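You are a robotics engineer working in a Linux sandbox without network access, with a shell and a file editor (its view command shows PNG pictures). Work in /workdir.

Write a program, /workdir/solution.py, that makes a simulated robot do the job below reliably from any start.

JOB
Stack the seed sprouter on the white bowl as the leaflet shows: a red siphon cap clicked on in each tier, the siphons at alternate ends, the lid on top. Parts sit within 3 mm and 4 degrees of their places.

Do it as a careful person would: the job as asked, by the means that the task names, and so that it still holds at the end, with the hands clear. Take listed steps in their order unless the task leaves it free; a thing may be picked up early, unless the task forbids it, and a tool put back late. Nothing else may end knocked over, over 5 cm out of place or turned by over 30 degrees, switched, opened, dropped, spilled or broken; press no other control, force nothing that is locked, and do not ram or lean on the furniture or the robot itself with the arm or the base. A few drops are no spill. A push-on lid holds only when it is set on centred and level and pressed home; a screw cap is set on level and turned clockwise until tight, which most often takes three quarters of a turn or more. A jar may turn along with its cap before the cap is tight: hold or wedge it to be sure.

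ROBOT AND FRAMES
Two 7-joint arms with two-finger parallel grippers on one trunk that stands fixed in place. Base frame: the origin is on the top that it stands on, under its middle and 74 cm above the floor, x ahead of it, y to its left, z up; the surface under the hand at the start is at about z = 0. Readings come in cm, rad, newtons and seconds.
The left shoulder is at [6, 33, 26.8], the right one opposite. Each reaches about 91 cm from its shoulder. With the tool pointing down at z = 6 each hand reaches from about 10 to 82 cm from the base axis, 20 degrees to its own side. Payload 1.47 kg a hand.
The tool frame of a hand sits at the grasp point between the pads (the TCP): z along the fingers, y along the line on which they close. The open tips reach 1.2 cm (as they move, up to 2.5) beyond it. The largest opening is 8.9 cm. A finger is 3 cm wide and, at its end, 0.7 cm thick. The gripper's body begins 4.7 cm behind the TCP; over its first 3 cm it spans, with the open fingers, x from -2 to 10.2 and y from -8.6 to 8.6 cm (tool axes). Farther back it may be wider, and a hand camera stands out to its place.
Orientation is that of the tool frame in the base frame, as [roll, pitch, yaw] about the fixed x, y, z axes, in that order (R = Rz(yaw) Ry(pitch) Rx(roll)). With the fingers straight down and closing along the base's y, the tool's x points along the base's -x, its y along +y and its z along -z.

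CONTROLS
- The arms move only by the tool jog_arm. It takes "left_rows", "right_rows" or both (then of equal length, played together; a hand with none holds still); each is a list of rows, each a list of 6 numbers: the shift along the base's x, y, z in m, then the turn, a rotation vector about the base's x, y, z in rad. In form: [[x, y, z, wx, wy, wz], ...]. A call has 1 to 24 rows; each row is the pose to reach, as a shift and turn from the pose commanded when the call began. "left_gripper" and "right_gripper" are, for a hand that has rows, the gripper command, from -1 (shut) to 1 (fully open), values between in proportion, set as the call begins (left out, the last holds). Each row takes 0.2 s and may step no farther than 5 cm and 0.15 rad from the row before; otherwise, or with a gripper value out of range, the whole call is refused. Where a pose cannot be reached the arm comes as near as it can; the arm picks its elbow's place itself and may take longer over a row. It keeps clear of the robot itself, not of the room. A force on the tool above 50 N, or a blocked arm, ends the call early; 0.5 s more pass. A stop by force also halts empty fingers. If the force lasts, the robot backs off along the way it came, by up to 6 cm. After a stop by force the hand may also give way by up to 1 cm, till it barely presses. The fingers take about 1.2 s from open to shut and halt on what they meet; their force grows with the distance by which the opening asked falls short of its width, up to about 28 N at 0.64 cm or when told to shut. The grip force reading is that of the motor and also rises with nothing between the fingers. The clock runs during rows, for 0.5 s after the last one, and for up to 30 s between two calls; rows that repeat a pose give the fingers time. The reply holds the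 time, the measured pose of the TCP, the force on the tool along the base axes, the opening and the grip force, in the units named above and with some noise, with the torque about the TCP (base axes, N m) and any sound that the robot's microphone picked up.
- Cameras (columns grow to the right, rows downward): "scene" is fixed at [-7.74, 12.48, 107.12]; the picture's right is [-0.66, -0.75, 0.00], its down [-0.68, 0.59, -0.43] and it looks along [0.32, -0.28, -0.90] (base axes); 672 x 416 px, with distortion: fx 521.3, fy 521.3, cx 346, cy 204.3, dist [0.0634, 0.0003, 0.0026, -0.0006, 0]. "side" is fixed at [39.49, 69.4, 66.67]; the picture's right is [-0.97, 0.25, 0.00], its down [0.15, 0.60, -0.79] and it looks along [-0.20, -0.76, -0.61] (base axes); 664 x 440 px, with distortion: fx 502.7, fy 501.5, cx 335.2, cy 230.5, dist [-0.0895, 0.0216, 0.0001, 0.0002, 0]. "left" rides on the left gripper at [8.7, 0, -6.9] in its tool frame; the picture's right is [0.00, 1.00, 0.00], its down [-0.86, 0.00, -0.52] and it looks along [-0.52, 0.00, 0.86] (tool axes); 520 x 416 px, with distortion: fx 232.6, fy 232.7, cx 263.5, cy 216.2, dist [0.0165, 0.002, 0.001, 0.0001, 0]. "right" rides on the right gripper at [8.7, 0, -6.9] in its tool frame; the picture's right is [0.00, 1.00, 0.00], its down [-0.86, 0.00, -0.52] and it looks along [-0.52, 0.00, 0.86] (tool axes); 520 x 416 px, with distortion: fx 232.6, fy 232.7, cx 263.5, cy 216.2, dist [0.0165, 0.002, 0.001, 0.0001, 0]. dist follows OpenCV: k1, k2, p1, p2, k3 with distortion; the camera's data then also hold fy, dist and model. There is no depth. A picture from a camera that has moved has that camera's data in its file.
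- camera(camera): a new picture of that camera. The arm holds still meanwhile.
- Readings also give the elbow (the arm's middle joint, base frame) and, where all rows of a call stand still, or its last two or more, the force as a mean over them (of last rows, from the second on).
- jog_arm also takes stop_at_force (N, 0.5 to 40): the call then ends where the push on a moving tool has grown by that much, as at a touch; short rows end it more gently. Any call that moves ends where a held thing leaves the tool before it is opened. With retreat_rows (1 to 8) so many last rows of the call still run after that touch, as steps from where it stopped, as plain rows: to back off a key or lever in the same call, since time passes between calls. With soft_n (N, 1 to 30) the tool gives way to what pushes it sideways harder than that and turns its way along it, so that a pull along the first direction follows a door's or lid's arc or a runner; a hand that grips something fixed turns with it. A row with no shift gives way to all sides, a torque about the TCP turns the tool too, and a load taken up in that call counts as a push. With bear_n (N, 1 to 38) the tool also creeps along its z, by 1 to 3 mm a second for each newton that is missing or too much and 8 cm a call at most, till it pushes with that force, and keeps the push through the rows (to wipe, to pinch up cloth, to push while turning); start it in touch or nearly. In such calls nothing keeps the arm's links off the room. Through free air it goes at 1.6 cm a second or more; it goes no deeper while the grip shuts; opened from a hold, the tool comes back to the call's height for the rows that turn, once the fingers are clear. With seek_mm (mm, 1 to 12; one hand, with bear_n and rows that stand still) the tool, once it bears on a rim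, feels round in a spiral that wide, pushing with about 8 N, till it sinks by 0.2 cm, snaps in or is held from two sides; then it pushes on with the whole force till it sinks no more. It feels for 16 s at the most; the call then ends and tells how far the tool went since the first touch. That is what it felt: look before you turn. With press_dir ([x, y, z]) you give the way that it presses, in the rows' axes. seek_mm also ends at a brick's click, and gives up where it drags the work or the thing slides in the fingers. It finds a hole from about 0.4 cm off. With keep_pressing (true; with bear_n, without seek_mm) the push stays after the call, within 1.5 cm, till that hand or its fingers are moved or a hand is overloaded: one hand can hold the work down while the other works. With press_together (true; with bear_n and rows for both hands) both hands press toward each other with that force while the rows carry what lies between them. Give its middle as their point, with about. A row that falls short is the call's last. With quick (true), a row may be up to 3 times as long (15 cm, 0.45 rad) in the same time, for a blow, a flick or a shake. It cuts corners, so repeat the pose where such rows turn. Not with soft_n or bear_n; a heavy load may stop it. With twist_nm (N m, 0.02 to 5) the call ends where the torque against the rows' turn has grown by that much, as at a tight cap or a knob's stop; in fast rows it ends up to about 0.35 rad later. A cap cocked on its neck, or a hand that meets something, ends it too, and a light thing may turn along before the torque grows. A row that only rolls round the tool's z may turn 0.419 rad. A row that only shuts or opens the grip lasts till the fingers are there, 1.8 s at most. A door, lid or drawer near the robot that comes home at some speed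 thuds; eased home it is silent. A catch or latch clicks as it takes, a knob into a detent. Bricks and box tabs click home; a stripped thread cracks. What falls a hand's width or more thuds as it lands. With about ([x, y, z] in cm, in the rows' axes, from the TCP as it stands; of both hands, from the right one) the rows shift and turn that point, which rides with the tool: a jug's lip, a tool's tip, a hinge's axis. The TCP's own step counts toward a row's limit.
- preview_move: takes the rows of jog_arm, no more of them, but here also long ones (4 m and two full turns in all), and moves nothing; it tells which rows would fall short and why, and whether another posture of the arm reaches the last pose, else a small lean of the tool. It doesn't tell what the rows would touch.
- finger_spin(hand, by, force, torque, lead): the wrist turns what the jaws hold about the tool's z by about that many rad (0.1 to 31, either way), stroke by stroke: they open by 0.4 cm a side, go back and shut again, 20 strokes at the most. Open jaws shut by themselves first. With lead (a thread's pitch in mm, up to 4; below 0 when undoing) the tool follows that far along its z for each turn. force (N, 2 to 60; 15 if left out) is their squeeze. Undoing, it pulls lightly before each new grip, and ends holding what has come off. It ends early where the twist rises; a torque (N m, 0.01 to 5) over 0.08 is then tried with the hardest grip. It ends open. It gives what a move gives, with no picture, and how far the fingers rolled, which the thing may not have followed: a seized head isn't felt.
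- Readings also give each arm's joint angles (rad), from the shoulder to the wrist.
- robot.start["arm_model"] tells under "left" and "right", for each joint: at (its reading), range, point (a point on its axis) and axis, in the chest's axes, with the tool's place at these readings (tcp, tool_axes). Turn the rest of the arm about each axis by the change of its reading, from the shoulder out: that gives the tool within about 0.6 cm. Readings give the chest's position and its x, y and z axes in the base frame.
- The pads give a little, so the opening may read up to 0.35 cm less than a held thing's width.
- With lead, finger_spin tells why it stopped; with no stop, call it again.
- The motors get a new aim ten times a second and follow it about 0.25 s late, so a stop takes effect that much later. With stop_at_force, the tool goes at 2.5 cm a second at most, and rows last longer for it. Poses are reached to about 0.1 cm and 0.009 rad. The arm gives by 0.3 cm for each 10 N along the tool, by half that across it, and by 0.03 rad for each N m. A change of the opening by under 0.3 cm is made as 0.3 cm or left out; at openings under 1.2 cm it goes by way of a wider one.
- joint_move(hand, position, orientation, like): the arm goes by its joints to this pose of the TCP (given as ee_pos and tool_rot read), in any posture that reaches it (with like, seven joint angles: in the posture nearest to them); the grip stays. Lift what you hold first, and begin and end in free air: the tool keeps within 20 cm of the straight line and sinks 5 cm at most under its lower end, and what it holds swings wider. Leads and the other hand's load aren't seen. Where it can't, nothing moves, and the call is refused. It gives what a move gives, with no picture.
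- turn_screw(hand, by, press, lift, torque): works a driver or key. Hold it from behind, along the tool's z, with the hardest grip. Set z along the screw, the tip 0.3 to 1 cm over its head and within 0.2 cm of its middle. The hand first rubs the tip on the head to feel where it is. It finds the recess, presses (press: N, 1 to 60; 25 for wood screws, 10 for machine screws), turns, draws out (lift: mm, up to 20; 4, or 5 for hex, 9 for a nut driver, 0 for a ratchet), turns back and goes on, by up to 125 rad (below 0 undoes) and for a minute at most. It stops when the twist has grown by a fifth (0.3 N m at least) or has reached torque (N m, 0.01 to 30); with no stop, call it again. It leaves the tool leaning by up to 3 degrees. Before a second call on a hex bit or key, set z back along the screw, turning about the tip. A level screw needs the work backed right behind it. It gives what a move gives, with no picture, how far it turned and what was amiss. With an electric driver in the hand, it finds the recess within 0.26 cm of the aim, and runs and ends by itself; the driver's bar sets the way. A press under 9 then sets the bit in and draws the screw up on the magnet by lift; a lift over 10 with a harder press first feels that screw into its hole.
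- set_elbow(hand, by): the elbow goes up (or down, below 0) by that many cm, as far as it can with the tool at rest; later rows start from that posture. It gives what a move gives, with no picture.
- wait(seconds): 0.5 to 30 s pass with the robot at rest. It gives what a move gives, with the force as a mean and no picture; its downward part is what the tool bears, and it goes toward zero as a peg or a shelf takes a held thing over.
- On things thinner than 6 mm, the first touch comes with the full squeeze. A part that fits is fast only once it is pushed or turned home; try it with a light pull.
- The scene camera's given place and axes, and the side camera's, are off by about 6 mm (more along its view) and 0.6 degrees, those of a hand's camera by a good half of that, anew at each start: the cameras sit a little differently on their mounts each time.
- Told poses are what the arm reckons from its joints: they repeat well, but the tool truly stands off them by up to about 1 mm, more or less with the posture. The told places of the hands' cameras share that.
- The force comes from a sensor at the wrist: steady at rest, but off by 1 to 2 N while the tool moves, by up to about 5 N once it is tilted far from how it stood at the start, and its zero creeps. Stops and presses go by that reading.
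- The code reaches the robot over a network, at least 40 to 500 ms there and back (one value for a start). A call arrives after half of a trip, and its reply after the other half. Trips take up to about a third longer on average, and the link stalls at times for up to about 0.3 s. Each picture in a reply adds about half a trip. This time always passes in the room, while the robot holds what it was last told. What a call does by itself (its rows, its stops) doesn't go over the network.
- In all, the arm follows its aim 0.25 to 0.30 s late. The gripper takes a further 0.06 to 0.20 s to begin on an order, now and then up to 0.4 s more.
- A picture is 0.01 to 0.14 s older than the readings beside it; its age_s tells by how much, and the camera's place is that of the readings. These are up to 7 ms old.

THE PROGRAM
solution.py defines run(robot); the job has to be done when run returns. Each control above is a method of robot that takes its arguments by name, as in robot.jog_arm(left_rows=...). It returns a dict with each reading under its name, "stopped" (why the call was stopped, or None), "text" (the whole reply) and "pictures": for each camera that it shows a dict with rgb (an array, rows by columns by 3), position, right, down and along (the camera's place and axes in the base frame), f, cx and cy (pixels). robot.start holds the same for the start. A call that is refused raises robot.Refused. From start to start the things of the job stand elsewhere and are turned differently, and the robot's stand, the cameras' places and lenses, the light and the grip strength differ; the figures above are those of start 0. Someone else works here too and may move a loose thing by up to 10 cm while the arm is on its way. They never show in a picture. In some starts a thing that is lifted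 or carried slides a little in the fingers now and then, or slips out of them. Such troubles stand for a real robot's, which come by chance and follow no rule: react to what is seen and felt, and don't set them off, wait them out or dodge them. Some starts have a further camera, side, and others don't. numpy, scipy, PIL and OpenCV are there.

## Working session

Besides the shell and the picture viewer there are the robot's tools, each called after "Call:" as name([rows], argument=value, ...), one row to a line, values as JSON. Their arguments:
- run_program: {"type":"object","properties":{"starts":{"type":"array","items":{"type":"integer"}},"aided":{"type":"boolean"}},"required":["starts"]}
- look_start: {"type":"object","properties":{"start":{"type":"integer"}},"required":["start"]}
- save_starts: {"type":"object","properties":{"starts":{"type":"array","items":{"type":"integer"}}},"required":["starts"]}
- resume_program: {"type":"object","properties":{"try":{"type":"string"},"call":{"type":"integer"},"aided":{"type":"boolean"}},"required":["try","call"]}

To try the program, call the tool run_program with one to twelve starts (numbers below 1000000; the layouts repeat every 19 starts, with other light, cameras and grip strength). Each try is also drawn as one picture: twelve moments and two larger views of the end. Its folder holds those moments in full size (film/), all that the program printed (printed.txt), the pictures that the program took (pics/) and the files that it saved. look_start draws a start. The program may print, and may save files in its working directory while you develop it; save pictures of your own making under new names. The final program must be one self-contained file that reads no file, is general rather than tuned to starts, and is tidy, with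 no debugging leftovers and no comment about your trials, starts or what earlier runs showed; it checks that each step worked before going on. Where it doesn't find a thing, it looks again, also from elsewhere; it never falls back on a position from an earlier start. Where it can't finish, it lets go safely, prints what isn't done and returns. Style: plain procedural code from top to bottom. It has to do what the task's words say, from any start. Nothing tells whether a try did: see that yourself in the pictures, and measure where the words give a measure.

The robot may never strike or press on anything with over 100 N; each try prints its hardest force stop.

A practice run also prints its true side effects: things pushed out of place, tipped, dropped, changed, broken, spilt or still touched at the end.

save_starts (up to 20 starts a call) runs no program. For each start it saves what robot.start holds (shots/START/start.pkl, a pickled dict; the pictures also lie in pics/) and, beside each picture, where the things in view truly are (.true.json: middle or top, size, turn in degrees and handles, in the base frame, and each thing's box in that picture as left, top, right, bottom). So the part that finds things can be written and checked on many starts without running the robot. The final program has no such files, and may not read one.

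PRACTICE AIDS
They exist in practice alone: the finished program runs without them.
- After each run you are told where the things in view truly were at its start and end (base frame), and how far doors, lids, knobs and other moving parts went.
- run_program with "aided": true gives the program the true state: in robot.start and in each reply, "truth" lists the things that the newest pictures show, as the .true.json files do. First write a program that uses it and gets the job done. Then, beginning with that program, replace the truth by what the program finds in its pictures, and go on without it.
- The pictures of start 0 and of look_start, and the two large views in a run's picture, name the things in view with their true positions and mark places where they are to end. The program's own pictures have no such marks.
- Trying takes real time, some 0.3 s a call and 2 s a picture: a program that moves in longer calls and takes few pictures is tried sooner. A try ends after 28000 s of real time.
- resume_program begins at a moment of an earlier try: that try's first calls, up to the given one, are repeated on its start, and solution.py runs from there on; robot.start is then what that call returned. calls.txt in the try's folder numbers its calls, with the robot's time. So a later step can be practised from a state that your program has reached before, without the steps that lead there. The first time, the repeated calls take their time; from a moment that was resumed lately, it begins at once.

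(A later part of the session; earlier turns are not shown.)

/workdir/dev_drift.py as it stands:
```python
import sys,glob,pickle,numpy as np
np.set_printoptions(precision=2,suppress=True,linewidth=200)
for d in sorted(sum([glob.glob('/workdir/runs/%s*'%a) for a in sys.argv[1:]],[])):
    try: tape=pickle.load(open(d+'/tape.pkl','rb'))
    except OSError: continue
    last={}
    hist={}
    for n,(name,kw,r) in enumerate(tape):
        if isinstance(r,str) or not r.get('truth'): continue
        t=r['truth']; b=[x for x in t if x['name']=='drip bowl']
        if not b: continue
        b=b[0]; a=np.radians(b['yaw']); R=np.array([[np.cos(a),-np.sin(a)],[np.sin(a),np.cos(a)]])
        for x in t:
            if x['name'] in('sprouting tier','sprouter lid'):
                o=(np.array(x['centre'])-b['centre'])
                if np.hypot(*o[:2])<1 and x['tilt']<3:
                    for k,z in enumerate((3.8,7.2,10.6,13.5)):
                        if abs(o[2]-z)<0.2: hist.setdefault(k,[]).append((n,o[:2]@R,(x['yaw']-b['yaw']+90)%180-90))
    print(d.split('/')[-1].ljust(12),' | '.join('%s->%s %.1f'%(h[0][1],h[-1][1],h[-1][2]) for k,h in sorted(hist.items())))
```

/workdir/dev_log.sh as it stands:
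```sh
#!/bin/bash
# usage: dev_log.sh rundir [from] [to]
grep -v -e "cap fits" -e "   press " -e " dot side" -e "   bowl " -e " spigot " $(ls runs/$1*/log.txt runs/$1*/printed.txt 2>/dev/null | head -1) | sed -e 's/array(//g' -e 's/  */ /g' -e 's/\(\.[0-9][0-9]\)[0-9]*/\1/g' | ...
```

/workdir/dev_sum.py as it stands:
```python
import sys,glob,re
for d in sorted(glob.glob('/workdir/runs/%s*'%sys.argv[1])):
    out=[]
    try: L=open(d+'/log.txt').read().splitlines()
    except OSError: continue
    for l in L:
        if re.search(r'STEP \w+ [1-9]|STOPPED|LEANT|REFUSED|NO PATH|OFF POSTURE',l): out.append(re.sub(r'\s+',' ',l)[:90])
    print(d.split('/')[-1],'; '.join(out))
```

Call:
run_program(starts=[64,65,66,67,68,69,70,71], aided=true)

```text
start 64: the program ran to its end; ended at 778 s after 578 calls; force stops 0; side effects: none; picture: runs/024_start64/film.png
truly, at the start (base frame, cm): drip bowl middle [34.5, -4.8, 2.4], turned -89.0 degrees; sprouting tier middle [38.2, 12.5, 2.9], turned 25.0 degrees; sprouting tier middle [32.4, 31.3, 2.9], turned 33.0 degrees; sprouting tier middle [39.9, -22.3, 2.9], turned 2.0 degrees; sprouter lid middle [40.7, -44.1, 2.1], turned -36.0 degrees; siphon cap middle [29.0, -17.4, 1.7], turned 67.0 degrees; siphon cap middle [27.9, -29.3, 2.0], turned -88.0 degrees; siphon cap middle [21.7, -36.1, 0.9], turned 56.0 degrees; siphon board middle [37.1, -29.0, 0.5], turned -88.0 degrees; sprouter leaflet middle [62.7, 0.7, 13.3], turned -90.0 degrees; tray board middle [34.9, 20.0, 0.5], turned -86.0 degrees
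truly, at the end (base frame, cm): drip bowl middle [34.5, -4.8, 2.4], turned -89.0 degrees; sprouting tier middle [45.6, -25.7, 2.9], turned -30.0 degrees; sprouting tier middle [32.4, 31.3, 2.9], turned 33.0 degrees; sprouting tier middle [34.5, -4.7, 6.2], turned -89.0 degrees; sprouter lid middle [40.8, -44.3, 2.1], turned -37.0 degrees; siphon cap middle [34.6, -9.5, 6.1], turned -64.0 degrees; siphon cap middle [40.1, -22.3, 2.8], turned 138.0 degrees; siphon cap middle [21.7, -36.1, 0.9], turned 56.0 degrees; siphon board middle [37.1, -29.0, 0.5], turned -88.0 degrees; tray board middle [34.9, 20.0, 0.5], turned -86.0 degrees
Not done: the cap of tier 2, tier 3, the cap of tier 3, the lid.
cpu 24.2

start 65: the program ran to its end; ended at 1369 s after 998 calls; force stops 0; side effects: none; picture: runs/024_start65/film.png
truly, at the start (base frame, cm): drip bowl middle [26.4, 11.2, 2.4], turned -37.0 degrees; sprouting tier middle [26.9, 28.0, 2.9], turned 0.0 degrees; sprouting tier middle [30.4, 46.3, 2.9], turned -162.0 degrees; sprouting tier middle [30.0, -7.1, 2.9], turned 0.0 degrees; sprouter lid middle [29.6, -23.4, 2.4], turned -55.0 degrees; siphon cap middle [19.3, -1.8, 1.8], turned 57.0 degrees; siphon cap middle [17.8, -13.7, 2.0], turned -90.0 degrees; siphon cap middle [10.7, -23.7, 0.9], turned 44.0 degrees; sprouter leaflet middle [51.0, 11.7, 13.3], turned -92.0 degrees; siphon board middle [27.0, -13.7, 0.5], turned -90.0 degrees; tray board middle [26.9, 34.6, 0.5], turned -90.0 degrees
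truly, at the end (base frame, cm): drip bowl middle [17.4, 10.4, 2.4], turned -37.0 degrees; sprouting tier middle [17.4, 10.4, 9.6], turned 143.0 degrees; sprouting tier middle [17.4, 10.3, 13.0], turned -37.0 degrees; sprouting tier middle [17.4, 10.4, 6.2], turned -37.0 degrees; sprouter lid middle [17.4, 10.3, 15.9], turned -37.0 degrees; siphon cap middle [21.3, 7.6, 6.1], turned -4.0 degrees; siphon cap middle [13.6, 13.3, 9.5], turned -110.0 degrees; siphon cap middle [21.2, 7.4, 12.9], turned 69.0 degrees; tray board middle [26.9, 34.6, 0.5], turned -90.0 degrees; sprouter leaflet middle [51.0, 11.7, 13.3], turned -92.0 degrees; siphon board middle [27.0, -13.7, 0.5], turned -90.0 degrees
The sprouter is stacked.
cpu 30.2

start 66: the program ran to its end; ended at 861 s after 574 calls; force stops 0; side effects: none; picture: runs/024_start66/film.png
truly, at the start (base frame, cm): drip bowl middle [33.0, -4.8, 2.4], turned -54.0 degrees; sprouting tier middle [36.6, 12.5, 2.9], turned -2.0 degrees; sprouting tier middle [45.4, 27.3, 2.9], turned 72.0 degrees; sprouting tier middle [39.9, -22.8, 2.9], turned 0.0 degrees; sprouter lid middle [37.8, -40.4, 2.4], turned -156.0 degrees; siphon cap middle [29.7, -20.1, 1.8], turned -38.0 degrees; siphon cap middle [30.0, -28.5, 1.8], turned 63.0 degrees; siphon cap middle [19.0, -36.2, 0.9], turned -165.0 degrees; siphon board middle [36.9, -29.4, 0.5], turned -90.0 degrees; tray board middle [36.8, 19.1, 0.5], turned -92.0 degrees; sprouter leaflet middle [61.3, -8.2, 13.3], turned -88.0 degrees
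truly, at the end (base frame, cm): drip bowl middle [33.0, -4.8, 2.4], turned -54.0 degrees; sprouting tier middle [33.0, -4.7, 9.6], turned 126.0 degrees; sprouting tier middle [33.0, -4.6, 13.0], turned -54.0 degrees; sprouting tier middle [33.0, -4.8, 6.2], turned -54.0 degrees; sprouter lid middle [33.0, -4.7, 15.9], turned -54.0 degrees; siphon cap middle [35.8, -8.7, 6.1], turned 62.0 degrees; siphon cap middle [30.2, -0.9, 9.5], turned -87.0 degrees; siphon cap middle [35.9, -8.5, 12.9], turned 105.0 degrees; siphon board middle [36.9, -29.4, 0.5], turned -90.0 degrees; tray board middle [36.8, 19.1, 0.5], turned -92.0 degrees
The sprouter is stacked.
cpu 15.0

start 67: the program ran to its end; ended at 1072 s after 785 calls; force stops 0; side effects: none; picture: runs/024_start67/film.png
truly, at the start (base frame, cm): drip bowl middle [23.8, 5.0, 2.4], turned 103.0 degrees; sprouting tier middle [28.6, 21.7, 2.9], turned 4.0 degrees; sprouting tier middle [27.6, 34.8, 2.9], turned 4.0 degrees; sprouting tier middle [30.0, -12.6, 2.9], turned -2.0 degrees; sprouter lid middle [32.1, -32.4, 2.3], turned 163.0 degrees; siphon cap middle [17.7, -12.8, 2.0], turned -92.0 degrees; siphon cap middle [18.1, -20.7, 1.8], turned -111.0 degrees; siphon cap middle [10.4, -23.3, 0.9], turned -70.0 degrees; sprouter leaflet middle [51.4, 7.0, 13.3], turned -87.0 degrees; siphon board middle [26.7, -19.1, 0.5], turned -92.0 degrees; tray board middle [28.1, 28.3, 0.5], turned -86.0 degrees
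truly, at the end (base frame, cm): drip bowl middle [23.8, 5.0, 2.4], turned 103.0 degrees; sprouting tier middle [23.7, 5.2, 9.6], turned -76.0 degrees; sprouting tier middle [23.6, 5.1, 13.0], turned 104.0 degrees; sprouting tier middle [23.7, 5.1, 6.2], turned 103.0 degrees; sprouter lid middle [23.6, 5.1, 15.9], turned -76.0 degrees; siphon cap middle [22.7, 9.8, 6.1], turned -171.0 degrees; siphon cap middle [24.9, 0.5, 9.5], turned -111.0 degrees; siphon cap middle [22.5, 9.8, 12.9], turned -62.0 degrees; tray board middle [28.1, 28.3, 0.5], turned -86.0 degrees; siphon board middle [26.7, -19.1, 0.5], turned -92.0 degrees; sprouter leaflet middle [51.4, 7.0, 13.3], turned -87.0 degrees
The sprouter is stacked.
cpu 22.8

start 68: the program ran to its end; ended at 1627 s after 1057 calls; force stops 0; side effects: none; picture: runs/024_start68/film.png
truly, at the start (base frame, cm): drip bowl middle [25.6, 9.7, 2.4], turned -99.0 degrees; sprouting tier middle [27.2, 27.0, 2.9], turned -5.0 degrees; sprouting tier middle [27.7, 44.7, 2.9], turned -77.0 degrees; sprouting tier middle [31.1, -7.7, 2.9], turned -1.0 degrees; sprouter lid middle [32.0, -24.8, 2.4], turned 12.0 degrees; siphon cap middle [21.0, -6.4, 1.8], turned 60.0 degrees; siphon cap middle [18.8, -14.1, 2.0], turned -91.0 degrees; siphon cap middle [10.9, -21.4, 0.9], turned -134.0 degrees; sprouter leaflet middle [49.7, 21.4, 13.3], turned -90.0 degrees; siphon board middle [28.0, -14.3, 0.5], turned -91.0 degrees; tray board middle [27.8, 33.5, 0.5], turned -95.0 degrees
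truly, at the end (base frame, cm): drip bowl middle [25.6, 9.7, 2.4], turned -98.0 degrees; sprouting tier middle [25.7, 9.7, 13.0], turned -98.0 degrees; sprouting tier middle [25.6, 9.7, 9.6], turned 82.0 degrees; sprouting tier middle [25.5, 9.7, 6.2], turned -98.0 degrees; sprouter lid middle [25.7, 9.6, 15.9], turned 82.0 degrees; siphon cap middle [24.8, 5.0, 6.1], turned -44.0 degrees; siphon cap middle [26.3, 14.5, 9.5], turned -27.0 degrees; siphon cap middle [25.0, 4.9, 12.9], turned 35.0 degrees; sprouter leaflet middle [49.8, 21.4, 13.3], turned -90.0 degrees; tray board middle [27.8, 33.5, 0.5], turned -95.0 degrees; siphon board middle [28.0, -14.3, 0.5], turned -91.0 degrees
The sprouter is stacked.
cpu 34.6

start 69: the program ran to its end; ended at 732 s after 488 calls; force stops 0; side effects: none; picture: runs/024_start69/film.png
truly, at the start (base frame, cm): drip bowl middle [32.6, 0.1, 2.4], turned 150.0 degrees; sprouting tier middle [35.0, 16.1, 2.9], turned -4.0 degrees; sprouting tier middle [39.1, 31.6, 2.9], turned -92.0 degrees; sprouting tier middle [35.2, -16.0, 2.9], turned 172.0 degrees; sprouter lid middle [34.9, -31.0, 2.4], turned 0.0 degrees; siphon cap middle [22.7, -18.4, 2.0], turned -90.0 degrees; siphon cap middle [22.7, -24.4, 2.0], turned -90.0 degrees; siphon cap middle [18.9, -27.5, 1.2], turned -170.0 degrees; siphon board middle [31.9, -24.4, 0.5], turned -90.0 degrees; sprouter leaflet middle [56.4, 0.1, 13.3], turned -90.0 degrees; tray board middle [35.4, 22.7, 0.5], turned -94.0 degrees
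truly, at the end (base frame, cm): drip bowl middle [32.6, 0.1, 2.4], turned 150.0 degrees; sprouting tier middle [32.5, -0.1, 9.6], turned -30.0 degrees; sprouting tier middle [35.1, 6.9, 5.5], turned 150.0 degrees; sprouting tier middle [32.6, 0.0, 6.2], turned 150.0 degrees; sprouter lid middle [34.9, -31.0, 2.4], turned 0.0 degrees; siphon cap middle [28.4, 2.4, 6.1], turned 8.0 degrees; siphon cap middle [36.7, -2.5, 9.5], turned -53.0 degrees; siphon cap middle [18.9, -27.5, 1.2], turned -170.0 degrees; siphon board middle [31.9, -24.4, 0.5], turned -90.0 degrees; tray board middle [35.4, 22.7, 0.5], turned -94.0 degrees
Not done: tier 3, the cap of tier 3, the lid.
cpu 26.7

start 70: the program ran to its end; ended at 904 s after 555 calls; force stops 0; side effects: none; picture: runs/024_start70/film.png
truly, at the start (base frame, cm): drip bowl middle [35.5, 3.7, 2.4], turned 23.0 degrees; sprouting tier middle [39.7, 21.6, 2.9], turned 11.0 degrees; sprouting tier middle [36.2, 37.7, 2.9], turned 126.0 degrees; sprouting tier middle [41.8, -13.5, 2.9], turned -170.0 degrees; sprouter lid middle [42.1, -28.8, 2.4], turned -86.0 degrees; siphon cap middle [27.7, -13.4, 2.0], turned -90.0 degrees; siphon cap middle [30.7, -21.8, 1.8], turned -136.0 degrees; siphon cap middle [20.9, -25.8, 0.9], turned 70.0 degrees; siphon board middle [36.9, -19.4, 0.5], turned -90.0 degrees; tray board middle [38.5, 28.1, 0.5], turned -79.0 degrees; sprouter leaflet middle [62.4, 0.6, 13.3], turned -87.0 degrees
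truly, at the end (base frame, cm): drip bowl middle [35.5, 3.7, 2.4], turned 23.0 degrees; sprouting tier middle [35.4, 3.7, 9.6], turned -156.0 degrees; sprouting tier middle [35.5, 3.6, 13.0], turned 24.0 degrees; sprouting tier middle [35.4, 3.7, 6.2], turned 24.0 degrees; sprouter lid middle [35.5, 3.6, 15.9], turned 24.0 degrees; siphon cap middle [39.8, 5.6, 6.1], turned -126.0 degrees; siphon cap middle [31.0, 1.7, 9.5], turned -54.0 degrees; siphon cap middle [39.9, 5.6, 12.9], turned -172.0 degrees; tray board middle [38.5, 28.1, 0.5], turned -79.0 degrees; siphon board middle [36.9, -19.4, 0.5], turned -90.0 degrees
The sprouter is stacked.
cpu 14.6

start 71: the program ran to its end; ended at 778 s after 569 calls; force stops 0; side effects: none; picture: runs/024_start71/film.png
truly, at the start (base frame, cm): drip bowl middle [27.2, -4.8, 2.4], turned 41.0 degrees; sprouting tier middle [33.1, 12.8, 2.9], turned -3.0 degrees; sprouting tier middle [31.8, 30.9, 2.9], turned 8.0 degrees; sprouting tier middle [36.6, -23.0, 2.9], turned 94.0 degrees; sprouter lid middle [39.6, -42.7, 2.3], turned 134.0 degrees; siphon cap middle [25.2, -24.3, 1.8], turned -7.0 degrees; siphon cap middle [22.7, -29.4, 2.0], turned -90.0 degrees; siphon cap middle [24.2, -37.5, 1.8], turned 52.0 degrees; sprouter leaflet middle [56.0, -4.6, 13.3], turned -90.0 degrees; siphon board middle [31.9, -29.4, 0.5], turned -90.0 degrees; tray board middle [33.5, 19.4, 0.5], turned -93.0 degrees
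truly, at the end (base frame, cm): drip bowl middle [27.2, -4.8, 2.4], turned 40.0 degrees; sprouting tier middle [27.1, -4.9, 9.6], turned -140.0 degrees; sprouting tier middle [27.1, -4.9, 13.0], turned 41.0 degrees; sprouting tier middle [27.2, -4.9, 6.2], turned 41.0 degrees; sprouter lid middle [27.0, -4.8, 15.9], turned -139.0 degrees; siphon cap middle [30.8, -1.8, 6.1], turned -164.0 degrees; siphon cap middle [23.4, -8.0, 9.5], turned -33.0 degrees; siphon cap middle [30.7, -1.8, 12.9], turned -29.0 degrees; siphon board middle [31.9, -29.4, 0.5], turned -90.0 degrees; tray board middle [33.5, 19.3, 0.5], turned -93.0 degrees; sprouter leaflet middle [56.0, -4.6, 13.3], turned -90.0 degrees
The sprouter is stacked.
cpu 13.5
```

```bash
cd /workdir; python dev_drift.py 024; python dev_sum.py 024 | cut -c1-900; grep -H FAULTS runs/024*/log.txt | cut -c1-150; W=210 ./dev_log.sh 024_start64 | awk '/STEP stack_tier 0 level 1/{c++} c>=1' | head -80
```

```text
024_start64  [0. 0.]->[-0.1  0. ] 0.0 | [0.  0.1]->[-0.2  0. ] -1.0
024_start65  [0. 0.]->[0. 0.] 0.0 | [0.02 0.14]->[0. 0.] 0.0 | [0. 0.]->[ 0.06 -0.08] 0.0 | [ 0.14 -0.02]->[ 0.06 -0.08] 0.0
024_start66  [-0.06 -0.08]->[0. 0.] 0.0 | [ 0.16 -0.12]->[-0.08  0.06] 0.0 | [-0.06 -0.08]->[-0.16  0.12] 0.0 | [-0.1  0.2]->[-0.08  0.06] 0.0
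024_start67  [ 0.1  -0.02]->[0.12 0.07] 0.0 | [ 0.19 -0.04]->[0.22 0.05] 1.0 | [ 0.19 -0.04]->[0.14 0.17] 1.0 | [0.34 0.13]->[0.14 0.17] 1.0
024_start68  [ 0.02 -0.1 ]->[ 0.01 -0.1 ] 0.0 | [0. 0.]->[0. 0.] 0.0 | [ 0.03 -0.2 ]->[-0.01  0.1 ] 0.0 | [-0.11  0.09]->[0.09 0.11] 0.0
024_start69  [0. 0.]->[-0.05  0.09] 0.0 | [0. 0.]->[-0.01  0.22] 0.0
024_start70  [0. 0.]->[-0.09  0.04] 1.0 | [0. 0.]->[-0.09  0.04] 1.0 | [ 0.05 -0.13]->[-0.04 -0.09] 1.0 | [0. 0.]->[-0.04 -0.09] 1.0
024_start71  [0.07 0.08]->[-0.06 -0.08] 1.0 | [ 0.08 -0.06]->[-0.14 -0.01] 0.0 | [-0.13 -0.15]->[-0.14 -0.01] 1.0 | [-0.06 -0.08]->[-0.15  0.13] 1.0
024_start64 [94 134s] STEP stack_tier 1 level 0; [282 397s] STEP fit_siphon 1 level 2; [325 459s] STEP fit_siphon 2 level 2; [350 488s] STEP fit_siphon 3 level 2; [394 549s] STEP fit_siphon 4 level 2; [410 567s] STEP fit_siphon 5 level 2; [426 584s] STEP fit_siphon 6 level 2; [442 602s] STEP fit_siphon 7 level 2; [486 664s] STEP fit_siphon 8 level 2; [502 681s] STEP fit_siphon 9 level 2; [518 698s] STEP fit_siphon 10 level 2; [534 716s] STEP fit_siphon 11 level 2
024_start65 [33 41s] STEP get_ready 1 level 0; [223 292s] STOPPED jog_arm stopped in row 2 (right hand): the held thing left the tool; th; [244 318s] STEP fit_siphon 1 level 1; [309 415s] STEP fit_siphon 2 level 1; [526 712s] STEP fit_siphon 1 level 2; [821 1131s] STOPPED joint_move stopped (right hand): the held thing left the tool; the com; [841 1155s] STEP fit_siphon 1 level 3
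024_start66 [96 143s] STEP stack_tier 1 level 0; [235 354s] OFF POSTURE left [ 0.94 -0.02 0.09 2.26 0. 0.9 0.09] [ 0.58 -0.01 0.45 2.25 0.0; [473 716s] STEP fit_siphon 1 level 3
024_start67 [543 743s] STEP fit_siphon 1 level 3; [573 779s] STEP fit_siphon 2 level 3; [733 1005s] STEP close_lid 1 level 3
024_start68 [333 506s] STEP stack_tier 1 level 1; [369 561s] STEP stack_tier 2 level 1; [492 747s] STEP stack_tier 1 level 2; [511 771s] STEP stack_tier 2 level 2; [566 863s] STEP stack_tier 3 level 2; [844 1309s] STEP fit_siphon 1 level 3; [915 1416s] OFF POSTURE right [-0.02 0.03 0.04 2.43 0.29 1.18 -2.78] [ 0.37 0.03 -0.36 2.4; [930 1438s] STOPPED joint_move stopped (right hand): the held thing left the tool; the com; [949 1468s] STEP close_lid 1 level 3; [1000 1544s] STEP close_lid 2 level 3
024_start69 [285 449s] STEP stack_tier 1 level 2; [307 479s] STEP stack_tier 2 level 2; [329 508s] STEP stack_tier 3 level 2; [375 575s] STEP stack_tier 4 level 2; [398 606s] STEP stack_tier 5 level 2; [420 635s] STEP stack_tier 6 level 2; [442 664s] STEP stack_tier 7 level 2
024_start70 [149 234s] STEP fit_siphon 1 level 1; [518 846s] STEP close_lid 1 level 3
024_start71 [253 358s] STEP fit_siphon 1 level 2; [340 474s] STEP stack_tier 1 level 2; [524 724s] STEP close_lid 1 level 3
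runs/024_start64/log.txt:[0 0s] FAULTS {('tier', 0): 'over', ('lid', 3): 'transit', ('cap', 2): 'transit'}
runs/024_start65/log.txt:[0 0s] FAULTS {('tier', 1): 'over', ('lid', 3): 'lift', ('cap', 1): 'transit'}
runs/024_start66/log.txt:[0 0s] FAULTS {('tier', 0): 'over', ('lid', 3): 'lift', ('cap', 3): 'transit'}
runs/024_start67/log.txt:[0 0s] FAULTS {('tier', 2): 'over', ('lid', 3): 'transit', ('cap', 3): 'look'}
runs/024_start68/log.txt:[0 0s] FAULTS {('tier', 1): 'transit', ('lid', 3): 'transit', ('cap', 3): 'transit'}
runs/024_start69/log.txt:[0 0s] FAULTS {('tier', 2): 'transit', ('lid', 3): 'transit', ('cap', 3): 'look'}
runs/024_start70/log.txt:[0 0s] FAULTS {('tier', 0): 'lean', ('lid', 3): 'over', ('cap', 1): 'look'}
runs/024_start71/log.txt:[0 0s] FAULTS {('tier', 2): 'transit', ('lid', 3): 'over', ('cap', 2): 'look'}
[212 297s] STEP stack_tier 0 level 1
[217 306s] tier [38.23 12.49 4.88] 24.63 tilt 0.22 shift [-0.17 0.19 -0.02] found 1.0 0.03 ERR [ 0.02 -0.02 -0.02] yaw -0 tilt 0
[217 306s] grip ('left', 0.44, [2. , 4.86, 0.45]), [ 0.59, 0.06, 0. , 2.34, 0. , 0.75, -2.13]))
[221 312s] tier [38.29 12.54 4.91] 24.68 tilt 0.32 shift [0.06 0.06 0.03] found 1.0 0.03 ERR [0.08 0.04 0.01] yaw -0 tilt 0
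[223 319s] lowered [ 0.03 -0.03 0.03] [ 0. -0.3 0.4] False
[224 320s] shut 0.26 [ 0.4 -0.1 0.2] [2. 4.86 0.47]
[230 328s] stack [34.6 -4.76 8.23] -88.42 shift [0.11 0.04 0.04] found 1.0 0.04 tilt 0.01 ERR [0. 0.04 0.03] yaw -0 tilt 0
[236 334s] in hand [1.91 4.87 0.48] shift [-0.09 0.01 0.01] turn [-0.24 -0.43 0.33] found 1.0 0.08 ERR [-0.01 0.12 0.02] yaw -0 tilt 0
[241 341s] lowered [0.02 0.04 0.35] [ 0.1 -0.2 0.7] True
[241 341s] nest -0.05 [0.09, 0.02, 0.01]
[242 342s] pull [-0.19 -0.03] [-0.16 -0.05 -0.05] [0.4 0.1 0.3]
[248 350s] on stack tier [-0.04 0.13 -0.02] yaw 0.05 tilt 0.29 found 0.97 0.04 ERR [0.08 0.09 0.01] yaw -0 tilt 0
[248 350s] STEP fit_siphon 0 level 2
[254 357s] cap [ 28. -29.21 1.96] [0. 0. 1.] found 0.97 0.05 ERR [ 0.1 0.09 -0.04] yaw 0 tilt 0
[254 357s] end 1.0 facing 1.0 ratio 1.21
[254 357s] end 1.0 facing 0.81 ratio 1.34
[254 357s] cap plan ('left', 0.61, None, [0. , 0. , 2.3]), [ 0., 0., -1.]), [ 1.23, 0.79, 0. , 1.27, -0. , 1.08, -0.08]))
[258 362s] cap from hover [-0.03 0.01 0. ] found 0.96 ERR [ 0.06 0.1 -0.03] yaw 0 tilt 0
[263 371s] lowered [ 0.01 -0.03 0.03] [ 0.3 -0.2 0.1] False
[264 372s] shut 1.68 [ 0.2 -0.1 0.1] [-0.02 -0. 2.32]
[267 377s] FAULT drop cap transit [ 34.55 -11.03 16.12]
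[269 380s] after drop 0.0
[276 389s] stack [34.49 -4.81 11.62] 91.62 shift [ 0.01 -0.01 0.01] found 0.97 0.02 tilt 0.02 ERR [0.09 0.09 0.02] yaw -0 tilt 0
[276 389s] cap in tier [-6.34 0.13 -1.8 ] 2.77
[282 397s] survey ('lid', [ 40.8, -44.1, 1.8]), 0.99) ('tier', [32.4, 31.5, 4.9]), 0.81) ('tier', [ 40.8, -43.7, 4.9]), 0.65) ('tier', [34.8, -2.5, 4.9]), 0.46) ('tier', [ 6. , -32.5, 4.9]), 0.37) ('tier', [ 56
[282 397s] STEP fit_siphon 1 level 2
[289 406s] cap [ 34.4 -11.18 9.44] [0. 0. 1.] found 1.0 0.04 ERR [-0.1 0.02 -0.06] yaw 0 tilt 0
[289 406s] end 1.0 facing 0.83 ratio 1.11
[289 406s] end 1.0 facing 0.83 ratio 1.18
[289 406s] cap plan ('right', 1.47, None, [0. , 0. , 2.3]), [ 0., 0., -1.]), [ 0.66, -0.26, 0. , 2.56, 0. , 0.84, -2.49]))
[293 411s] cap from hover [ 0.04 -0. -0.01] found 1.0 ERR [-0.06 0.02 -0.07] yaw 0 tilt 0
[297 418s] lowered [0.03 0.03 0.05] [ 0. -0.2 0.1] False
[298 424s] shut 2.01 [-1.1 -0.7 0.3] [ 0.02 -0. 2.37]
[303 430s] stack [35.47 -4.97 11.61] 91.09 shift [ 0.99 -0.16 -0.01] found 0.46 0.11 tilt 0.01 ERR [ 0.97 -0.27 3.41] yaw -180 tilt 0
[313 448s] stack [33.89 -3.51 11.62] 91.08 shift [-0.6 1.3 -0.01] found 0.14 0.75 tilt 0.0 ERR [-0.61 1.19 3.42] yaw -180 tilt 0
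[316 450s] stack [34.45 -4.8 11.6 ] 82.71 shift [-0.03 0.01 -0.02] found 0.08 1.01 tilt 0.0 ERR [-0.05 -0.1 3.4 ] yaw 172 tilt 0
[319 453s] stack [34.46 -4.81 11.6 ] 97.47 shift [-0.03 -0. -0.02] found 0.13 1.01 tilt 0.0 ERR [-0.04 -0.11 3.4 ] yaw -174 tilt 0
[325 459s] survey ('lid', [ 40.8, -44.1, 1.8]), 0.99) ('tier', [ 46. , -25.7, 4.9]), 0.89) ('tier', [32.4, 31.5, 4.9]), 0.81) ('tier', [ 40.8, -43.7, 4.9]), 0.64) ('tier', [34.8, -2.5, 4.9]), 0.45) ('tier', [ 6
[325 459s] STEP fit_siphon 2 level 2
[335 471s] cap [34.53 -9.5 6.03] [0. 0. 1.] found 0.99 0.06 ERR [-0.07 -0. -0.07] yaw 0 tilt 0
[335 471s] end 1.0 facing 1.0 ratio 1.28
[335 471s] end 1.0 facing 0.87 ratio 1.34
[335 471s] cap plan None
[338 475s] stack [33.76 -3.52 11.61] 90.76 shift [-0.73 1.3 -0.01] found 0.18 0.12 tilt 0.0 ERR [-0.74 1.18 3.41] yaw 180 tilt 0
[341 478s] stack [35.11 -4.8 11.62] 91.04 shift [ 0.62 0.01 -0. ] found 0.23 1.01 tilt 0.0 ERR [ 0.61 -0.1 3.42] yaw -180 tilt 0
[344 480s] stack [34.47 -4.81 11.61] 97.44 shift [-0.01 -0. -0.02] found 0.12 1.01 tilt 0.0 ERR [-0.03 -0.11 3.41] yaw -174 tilt 0
[350 488s] survey ('lid', [ 40.8, -44.1, 1.8]), 0.99) ('tier', [ 46. , -25.7, 4.9]), 0.89) ('tier', [32.4, 31.5, 4.9]), 0.81) ('tier', [ 40.8, -43.7, 4.9]), 0.64) ('tier', [34.8, -2.5, 4.9]), 0.45) ('tier', [ 6
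[350 488s] STEP fit_siphon 3 level 2
[354 494s] stack [33.94 -3.54 11.62] 90.95 shift [-0.55 1.28 -0.01] found 0.14 1.01 tilt 0.0 ERR [-0.56 1.16 3.42] yaw 180 tilt 0
[357 497s] stack [34.49 -4.81 11.6 ] 82.73 shift [ 0. 0. -0.02] found 0.08 1.01 tilt 0.0 ERR [-0.01 -0.11 3.4 ] yaw 172 tilt 0
[360 500s] stack [34.47 -4.81 11.6 ] 97.42 shift [-0.02 -0. -0.02] found 0.13 1.01 tilt 0.0 ERR [-0.03 -0.11 3.4 ] yaw -174 tilt 0
[394 549s] survey ('lid', [ 40.8, -44.1, 1.8]), 0.99) ('tier', [ 46. , -25.7, 4.9]), 0.86) ('tier', [32.4, 31.5, 4.9]), 0.82) ('tier', [ 40.4, -44.1, 4.9]), 0.56) ('tier', [35.2, -3.3, 4.9]), 0.43) ('tier', [ 6
[394 549s] STEP fit_siphon 4 level 2
[398 555s] stack [33.88 -3.51 11.62] 91.24 shift [-0.6 1.3 -0.01] found 0.14 0.74 tilt 0.0 ERR [-0.62 1.19 3.42] yaw -180 tilt 0
[401 558s] stack [34.47 -4.81 11.61] 82.72 shift [-0.02 0.01 -0.01] found 0.08 1.01 tilt 0.0 ERR [-0.03 -0.11 3.41] yaw 172 tilt 0
[404 560s] stack [34.47 -4.81 11.6 ] 97.41 shift [-0.02 -0. -0.02] found 0.12 1.01 tilt 0.0 ERR [-0.03 -0.11 3.4 ] yaw -174 tilt 0
[410 567s] survey ('lid', [ 40.8, -44.1, 1.8]), 0.99) ('tier', [ 46. , -25.7, 4.9]), 0.89) ('tier', [32.4, 31.5, 4.9]), 0.81) ('tier', [ 40.8, -43.7, 4.9]), 0.64) ('tier', [34.8, -2.5, 4.9]), 0.45) ('tier', [ 6
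[410 567s] STEP fit_siphon 5 level 2
[414 572s] stack [34.49 -3.5 11.62] 91.13 shift [ 0.01 1.31 -0.01] found 0.14 1.01 tilt 0.0 ERR [-0.01 1.2 3.42] yaw -180 tilt 0
[417 575s] stack [35.08 -3.73 11.61] 90.97 shift [ 0.59 1.09 -0.01] found 0.41 0.11 tilt 0.01 ERR [0.58 0.97 3.41] yaw 180 tilt 0
[420 578s] stack [34.49 -4.81 11.6 ] 97.51 shift [-0. 0. -0.02] found 0.12 1.01 tilt 0.0 ERR [-0.01 -0.11 3.4 ] yaw -173 tilt 0
[426 584s] survey ('lid', [ 40.8, -44.1, 1.8]), 0.99) ('tier', [ 46. , -25.7, 4.9]), 0.89) ('tier', [32.4, 31.5, 4.9]), 0.81) ('tier', [ 40.8, -43.7, 4.9]), 0.64) ('tier', [34.8, -2.5, 4.9]), 0.45) ('tier', [ 6
[426 584s] STEP fit_siphon 6 level 2
[430 590s] stack [33.88 -3.51 11.62] 90.99 shift [-0.61 1.3 -0.01] found 0.14 0.7 tilt 0.0 ERR [-0.62 1.19 3.42] yaw 180 tilt 0
[433 592s] stack [34.47 -4.81 11.6 ] 99.48 shift [-0.02 0. -0.02] found 0.08 1.01 tilt 0.0 ERR [-0.03 -0.11 3.4 ] yaw -172 tilt 0
[436 595s] stack [34.48 -4.81 11.6 ] 97.53 shift [-0.01 0. -0.02] found 0.13 1.01 tilt 0.0 ERR [-0.02 -0.11 3.4 ] yaw -173 tilt 0
[442 602s] survey ('lid', [ 40.8, -44.1, 1.8]), 0.99) ('tier', [ 46. , -25.7, 4.9]), 0.89) ('tier', [32.4, 31.5, 4.9]), 0.81) ('tier', [ 40.8, -43.7, 4.9]), 0.64) ('tier', [34.8, -2.5, 4.9]), 0.45) ('tier', [ 6
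[442 602s] STEP fit_siphon 7 level 2
[446 607s] stack [33.9 -3.51 11.62] 91.11 shift [-0.59 1.3 -0.01] found 0.14 0.65 tilt 0.0 ERR [-0.6 1.19 3.42] yaw -180 tilt 0
[449 610s] stack [35.12 -4.8 11.62] 90.93 shift [ 0.63 0.01 -0. ] found 0.23 1.01 tilt 0.0 ERR [ 0.62 -0.1 3.42] yaw 180 tilt 0
[452 612s] stack [34.48 -4.81 11.6 ] 97.31 shift [-0.01 0. -0.02] found 0.13 1.01 tilt 0.0 ERR [-0.02 -0.11 3.4 ] yaw -174 tilt 0
[486 664s] survey ('lid', [ 40.8, -44.1, 1.8]), 0.99) ('tier', [ 46. , -25.7, 4.9]), 0.87) ('tier', [32.4, 31.5, 4.9]), 0.82) ('tier', [ 40.4, -44.1, 4.9]), 0.56) ('tier', [35.2, -3.3, 4.9]), 0.42) ('tier', [ 6
[486 664s] STEP fit_siphon 8 level 2
[490 669s] stack [33.88 -3.5 11.62] 91.13 shift [-0.61 1.31 -0.01] found 0.14 0.73 tilt 0.0 ERR [-0.62 1.2 3.42] yaw -180 tilt 0
[493 672s] stack [34.47 -4.81 11.6 ] 99.8 shift [-0.02 0. -0.02] found 0.09 1.01 tilt 0.0 ERR [-0.03 -0.11 3.4 ] yaw -171 tilt 0
[496 675s] stack [34.47 -4.81 11.6 ] 97.5 shift [-0.02 -0. -0.02] found 0.12 1.01 tilt 0.0 ERR [-0.03 -0.11 3.4 ] yaw -174 tilt 0
[502 681s] survey ('lid', [ 40.8, -44.1, 1.8]), 0.99) ('tier', [ 46. , -25.7, 4.9]), 0.89) ('tier', [32.4, 31.5, 4.9]), 0.81) ('tier', [ 40.8, -43.7, 4.9]), 0.65) ('tier', [34.8, -2.5, 4.9]), 0.45) ('tier', [ 6
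[502 681s] STEP fit_siphon 9 level 2
[506 687s] stack [33.99 -3.5 11.62] 90.92 shift [-0.49 1.31 -0.01] found 0.14 1.01 tilt 0.0 ERR [-0.51 1.2 3.42] yaw 180 tilt 0
[509 689s] stack [34.51 -4.81 11.6 ] 82.71 shift [ 0.02 0. -0.02] found 0.08 1.01 tilt 0.0 ERR [ 0.01 -0.11 3.4 ] yaw 172 tilt 0
```

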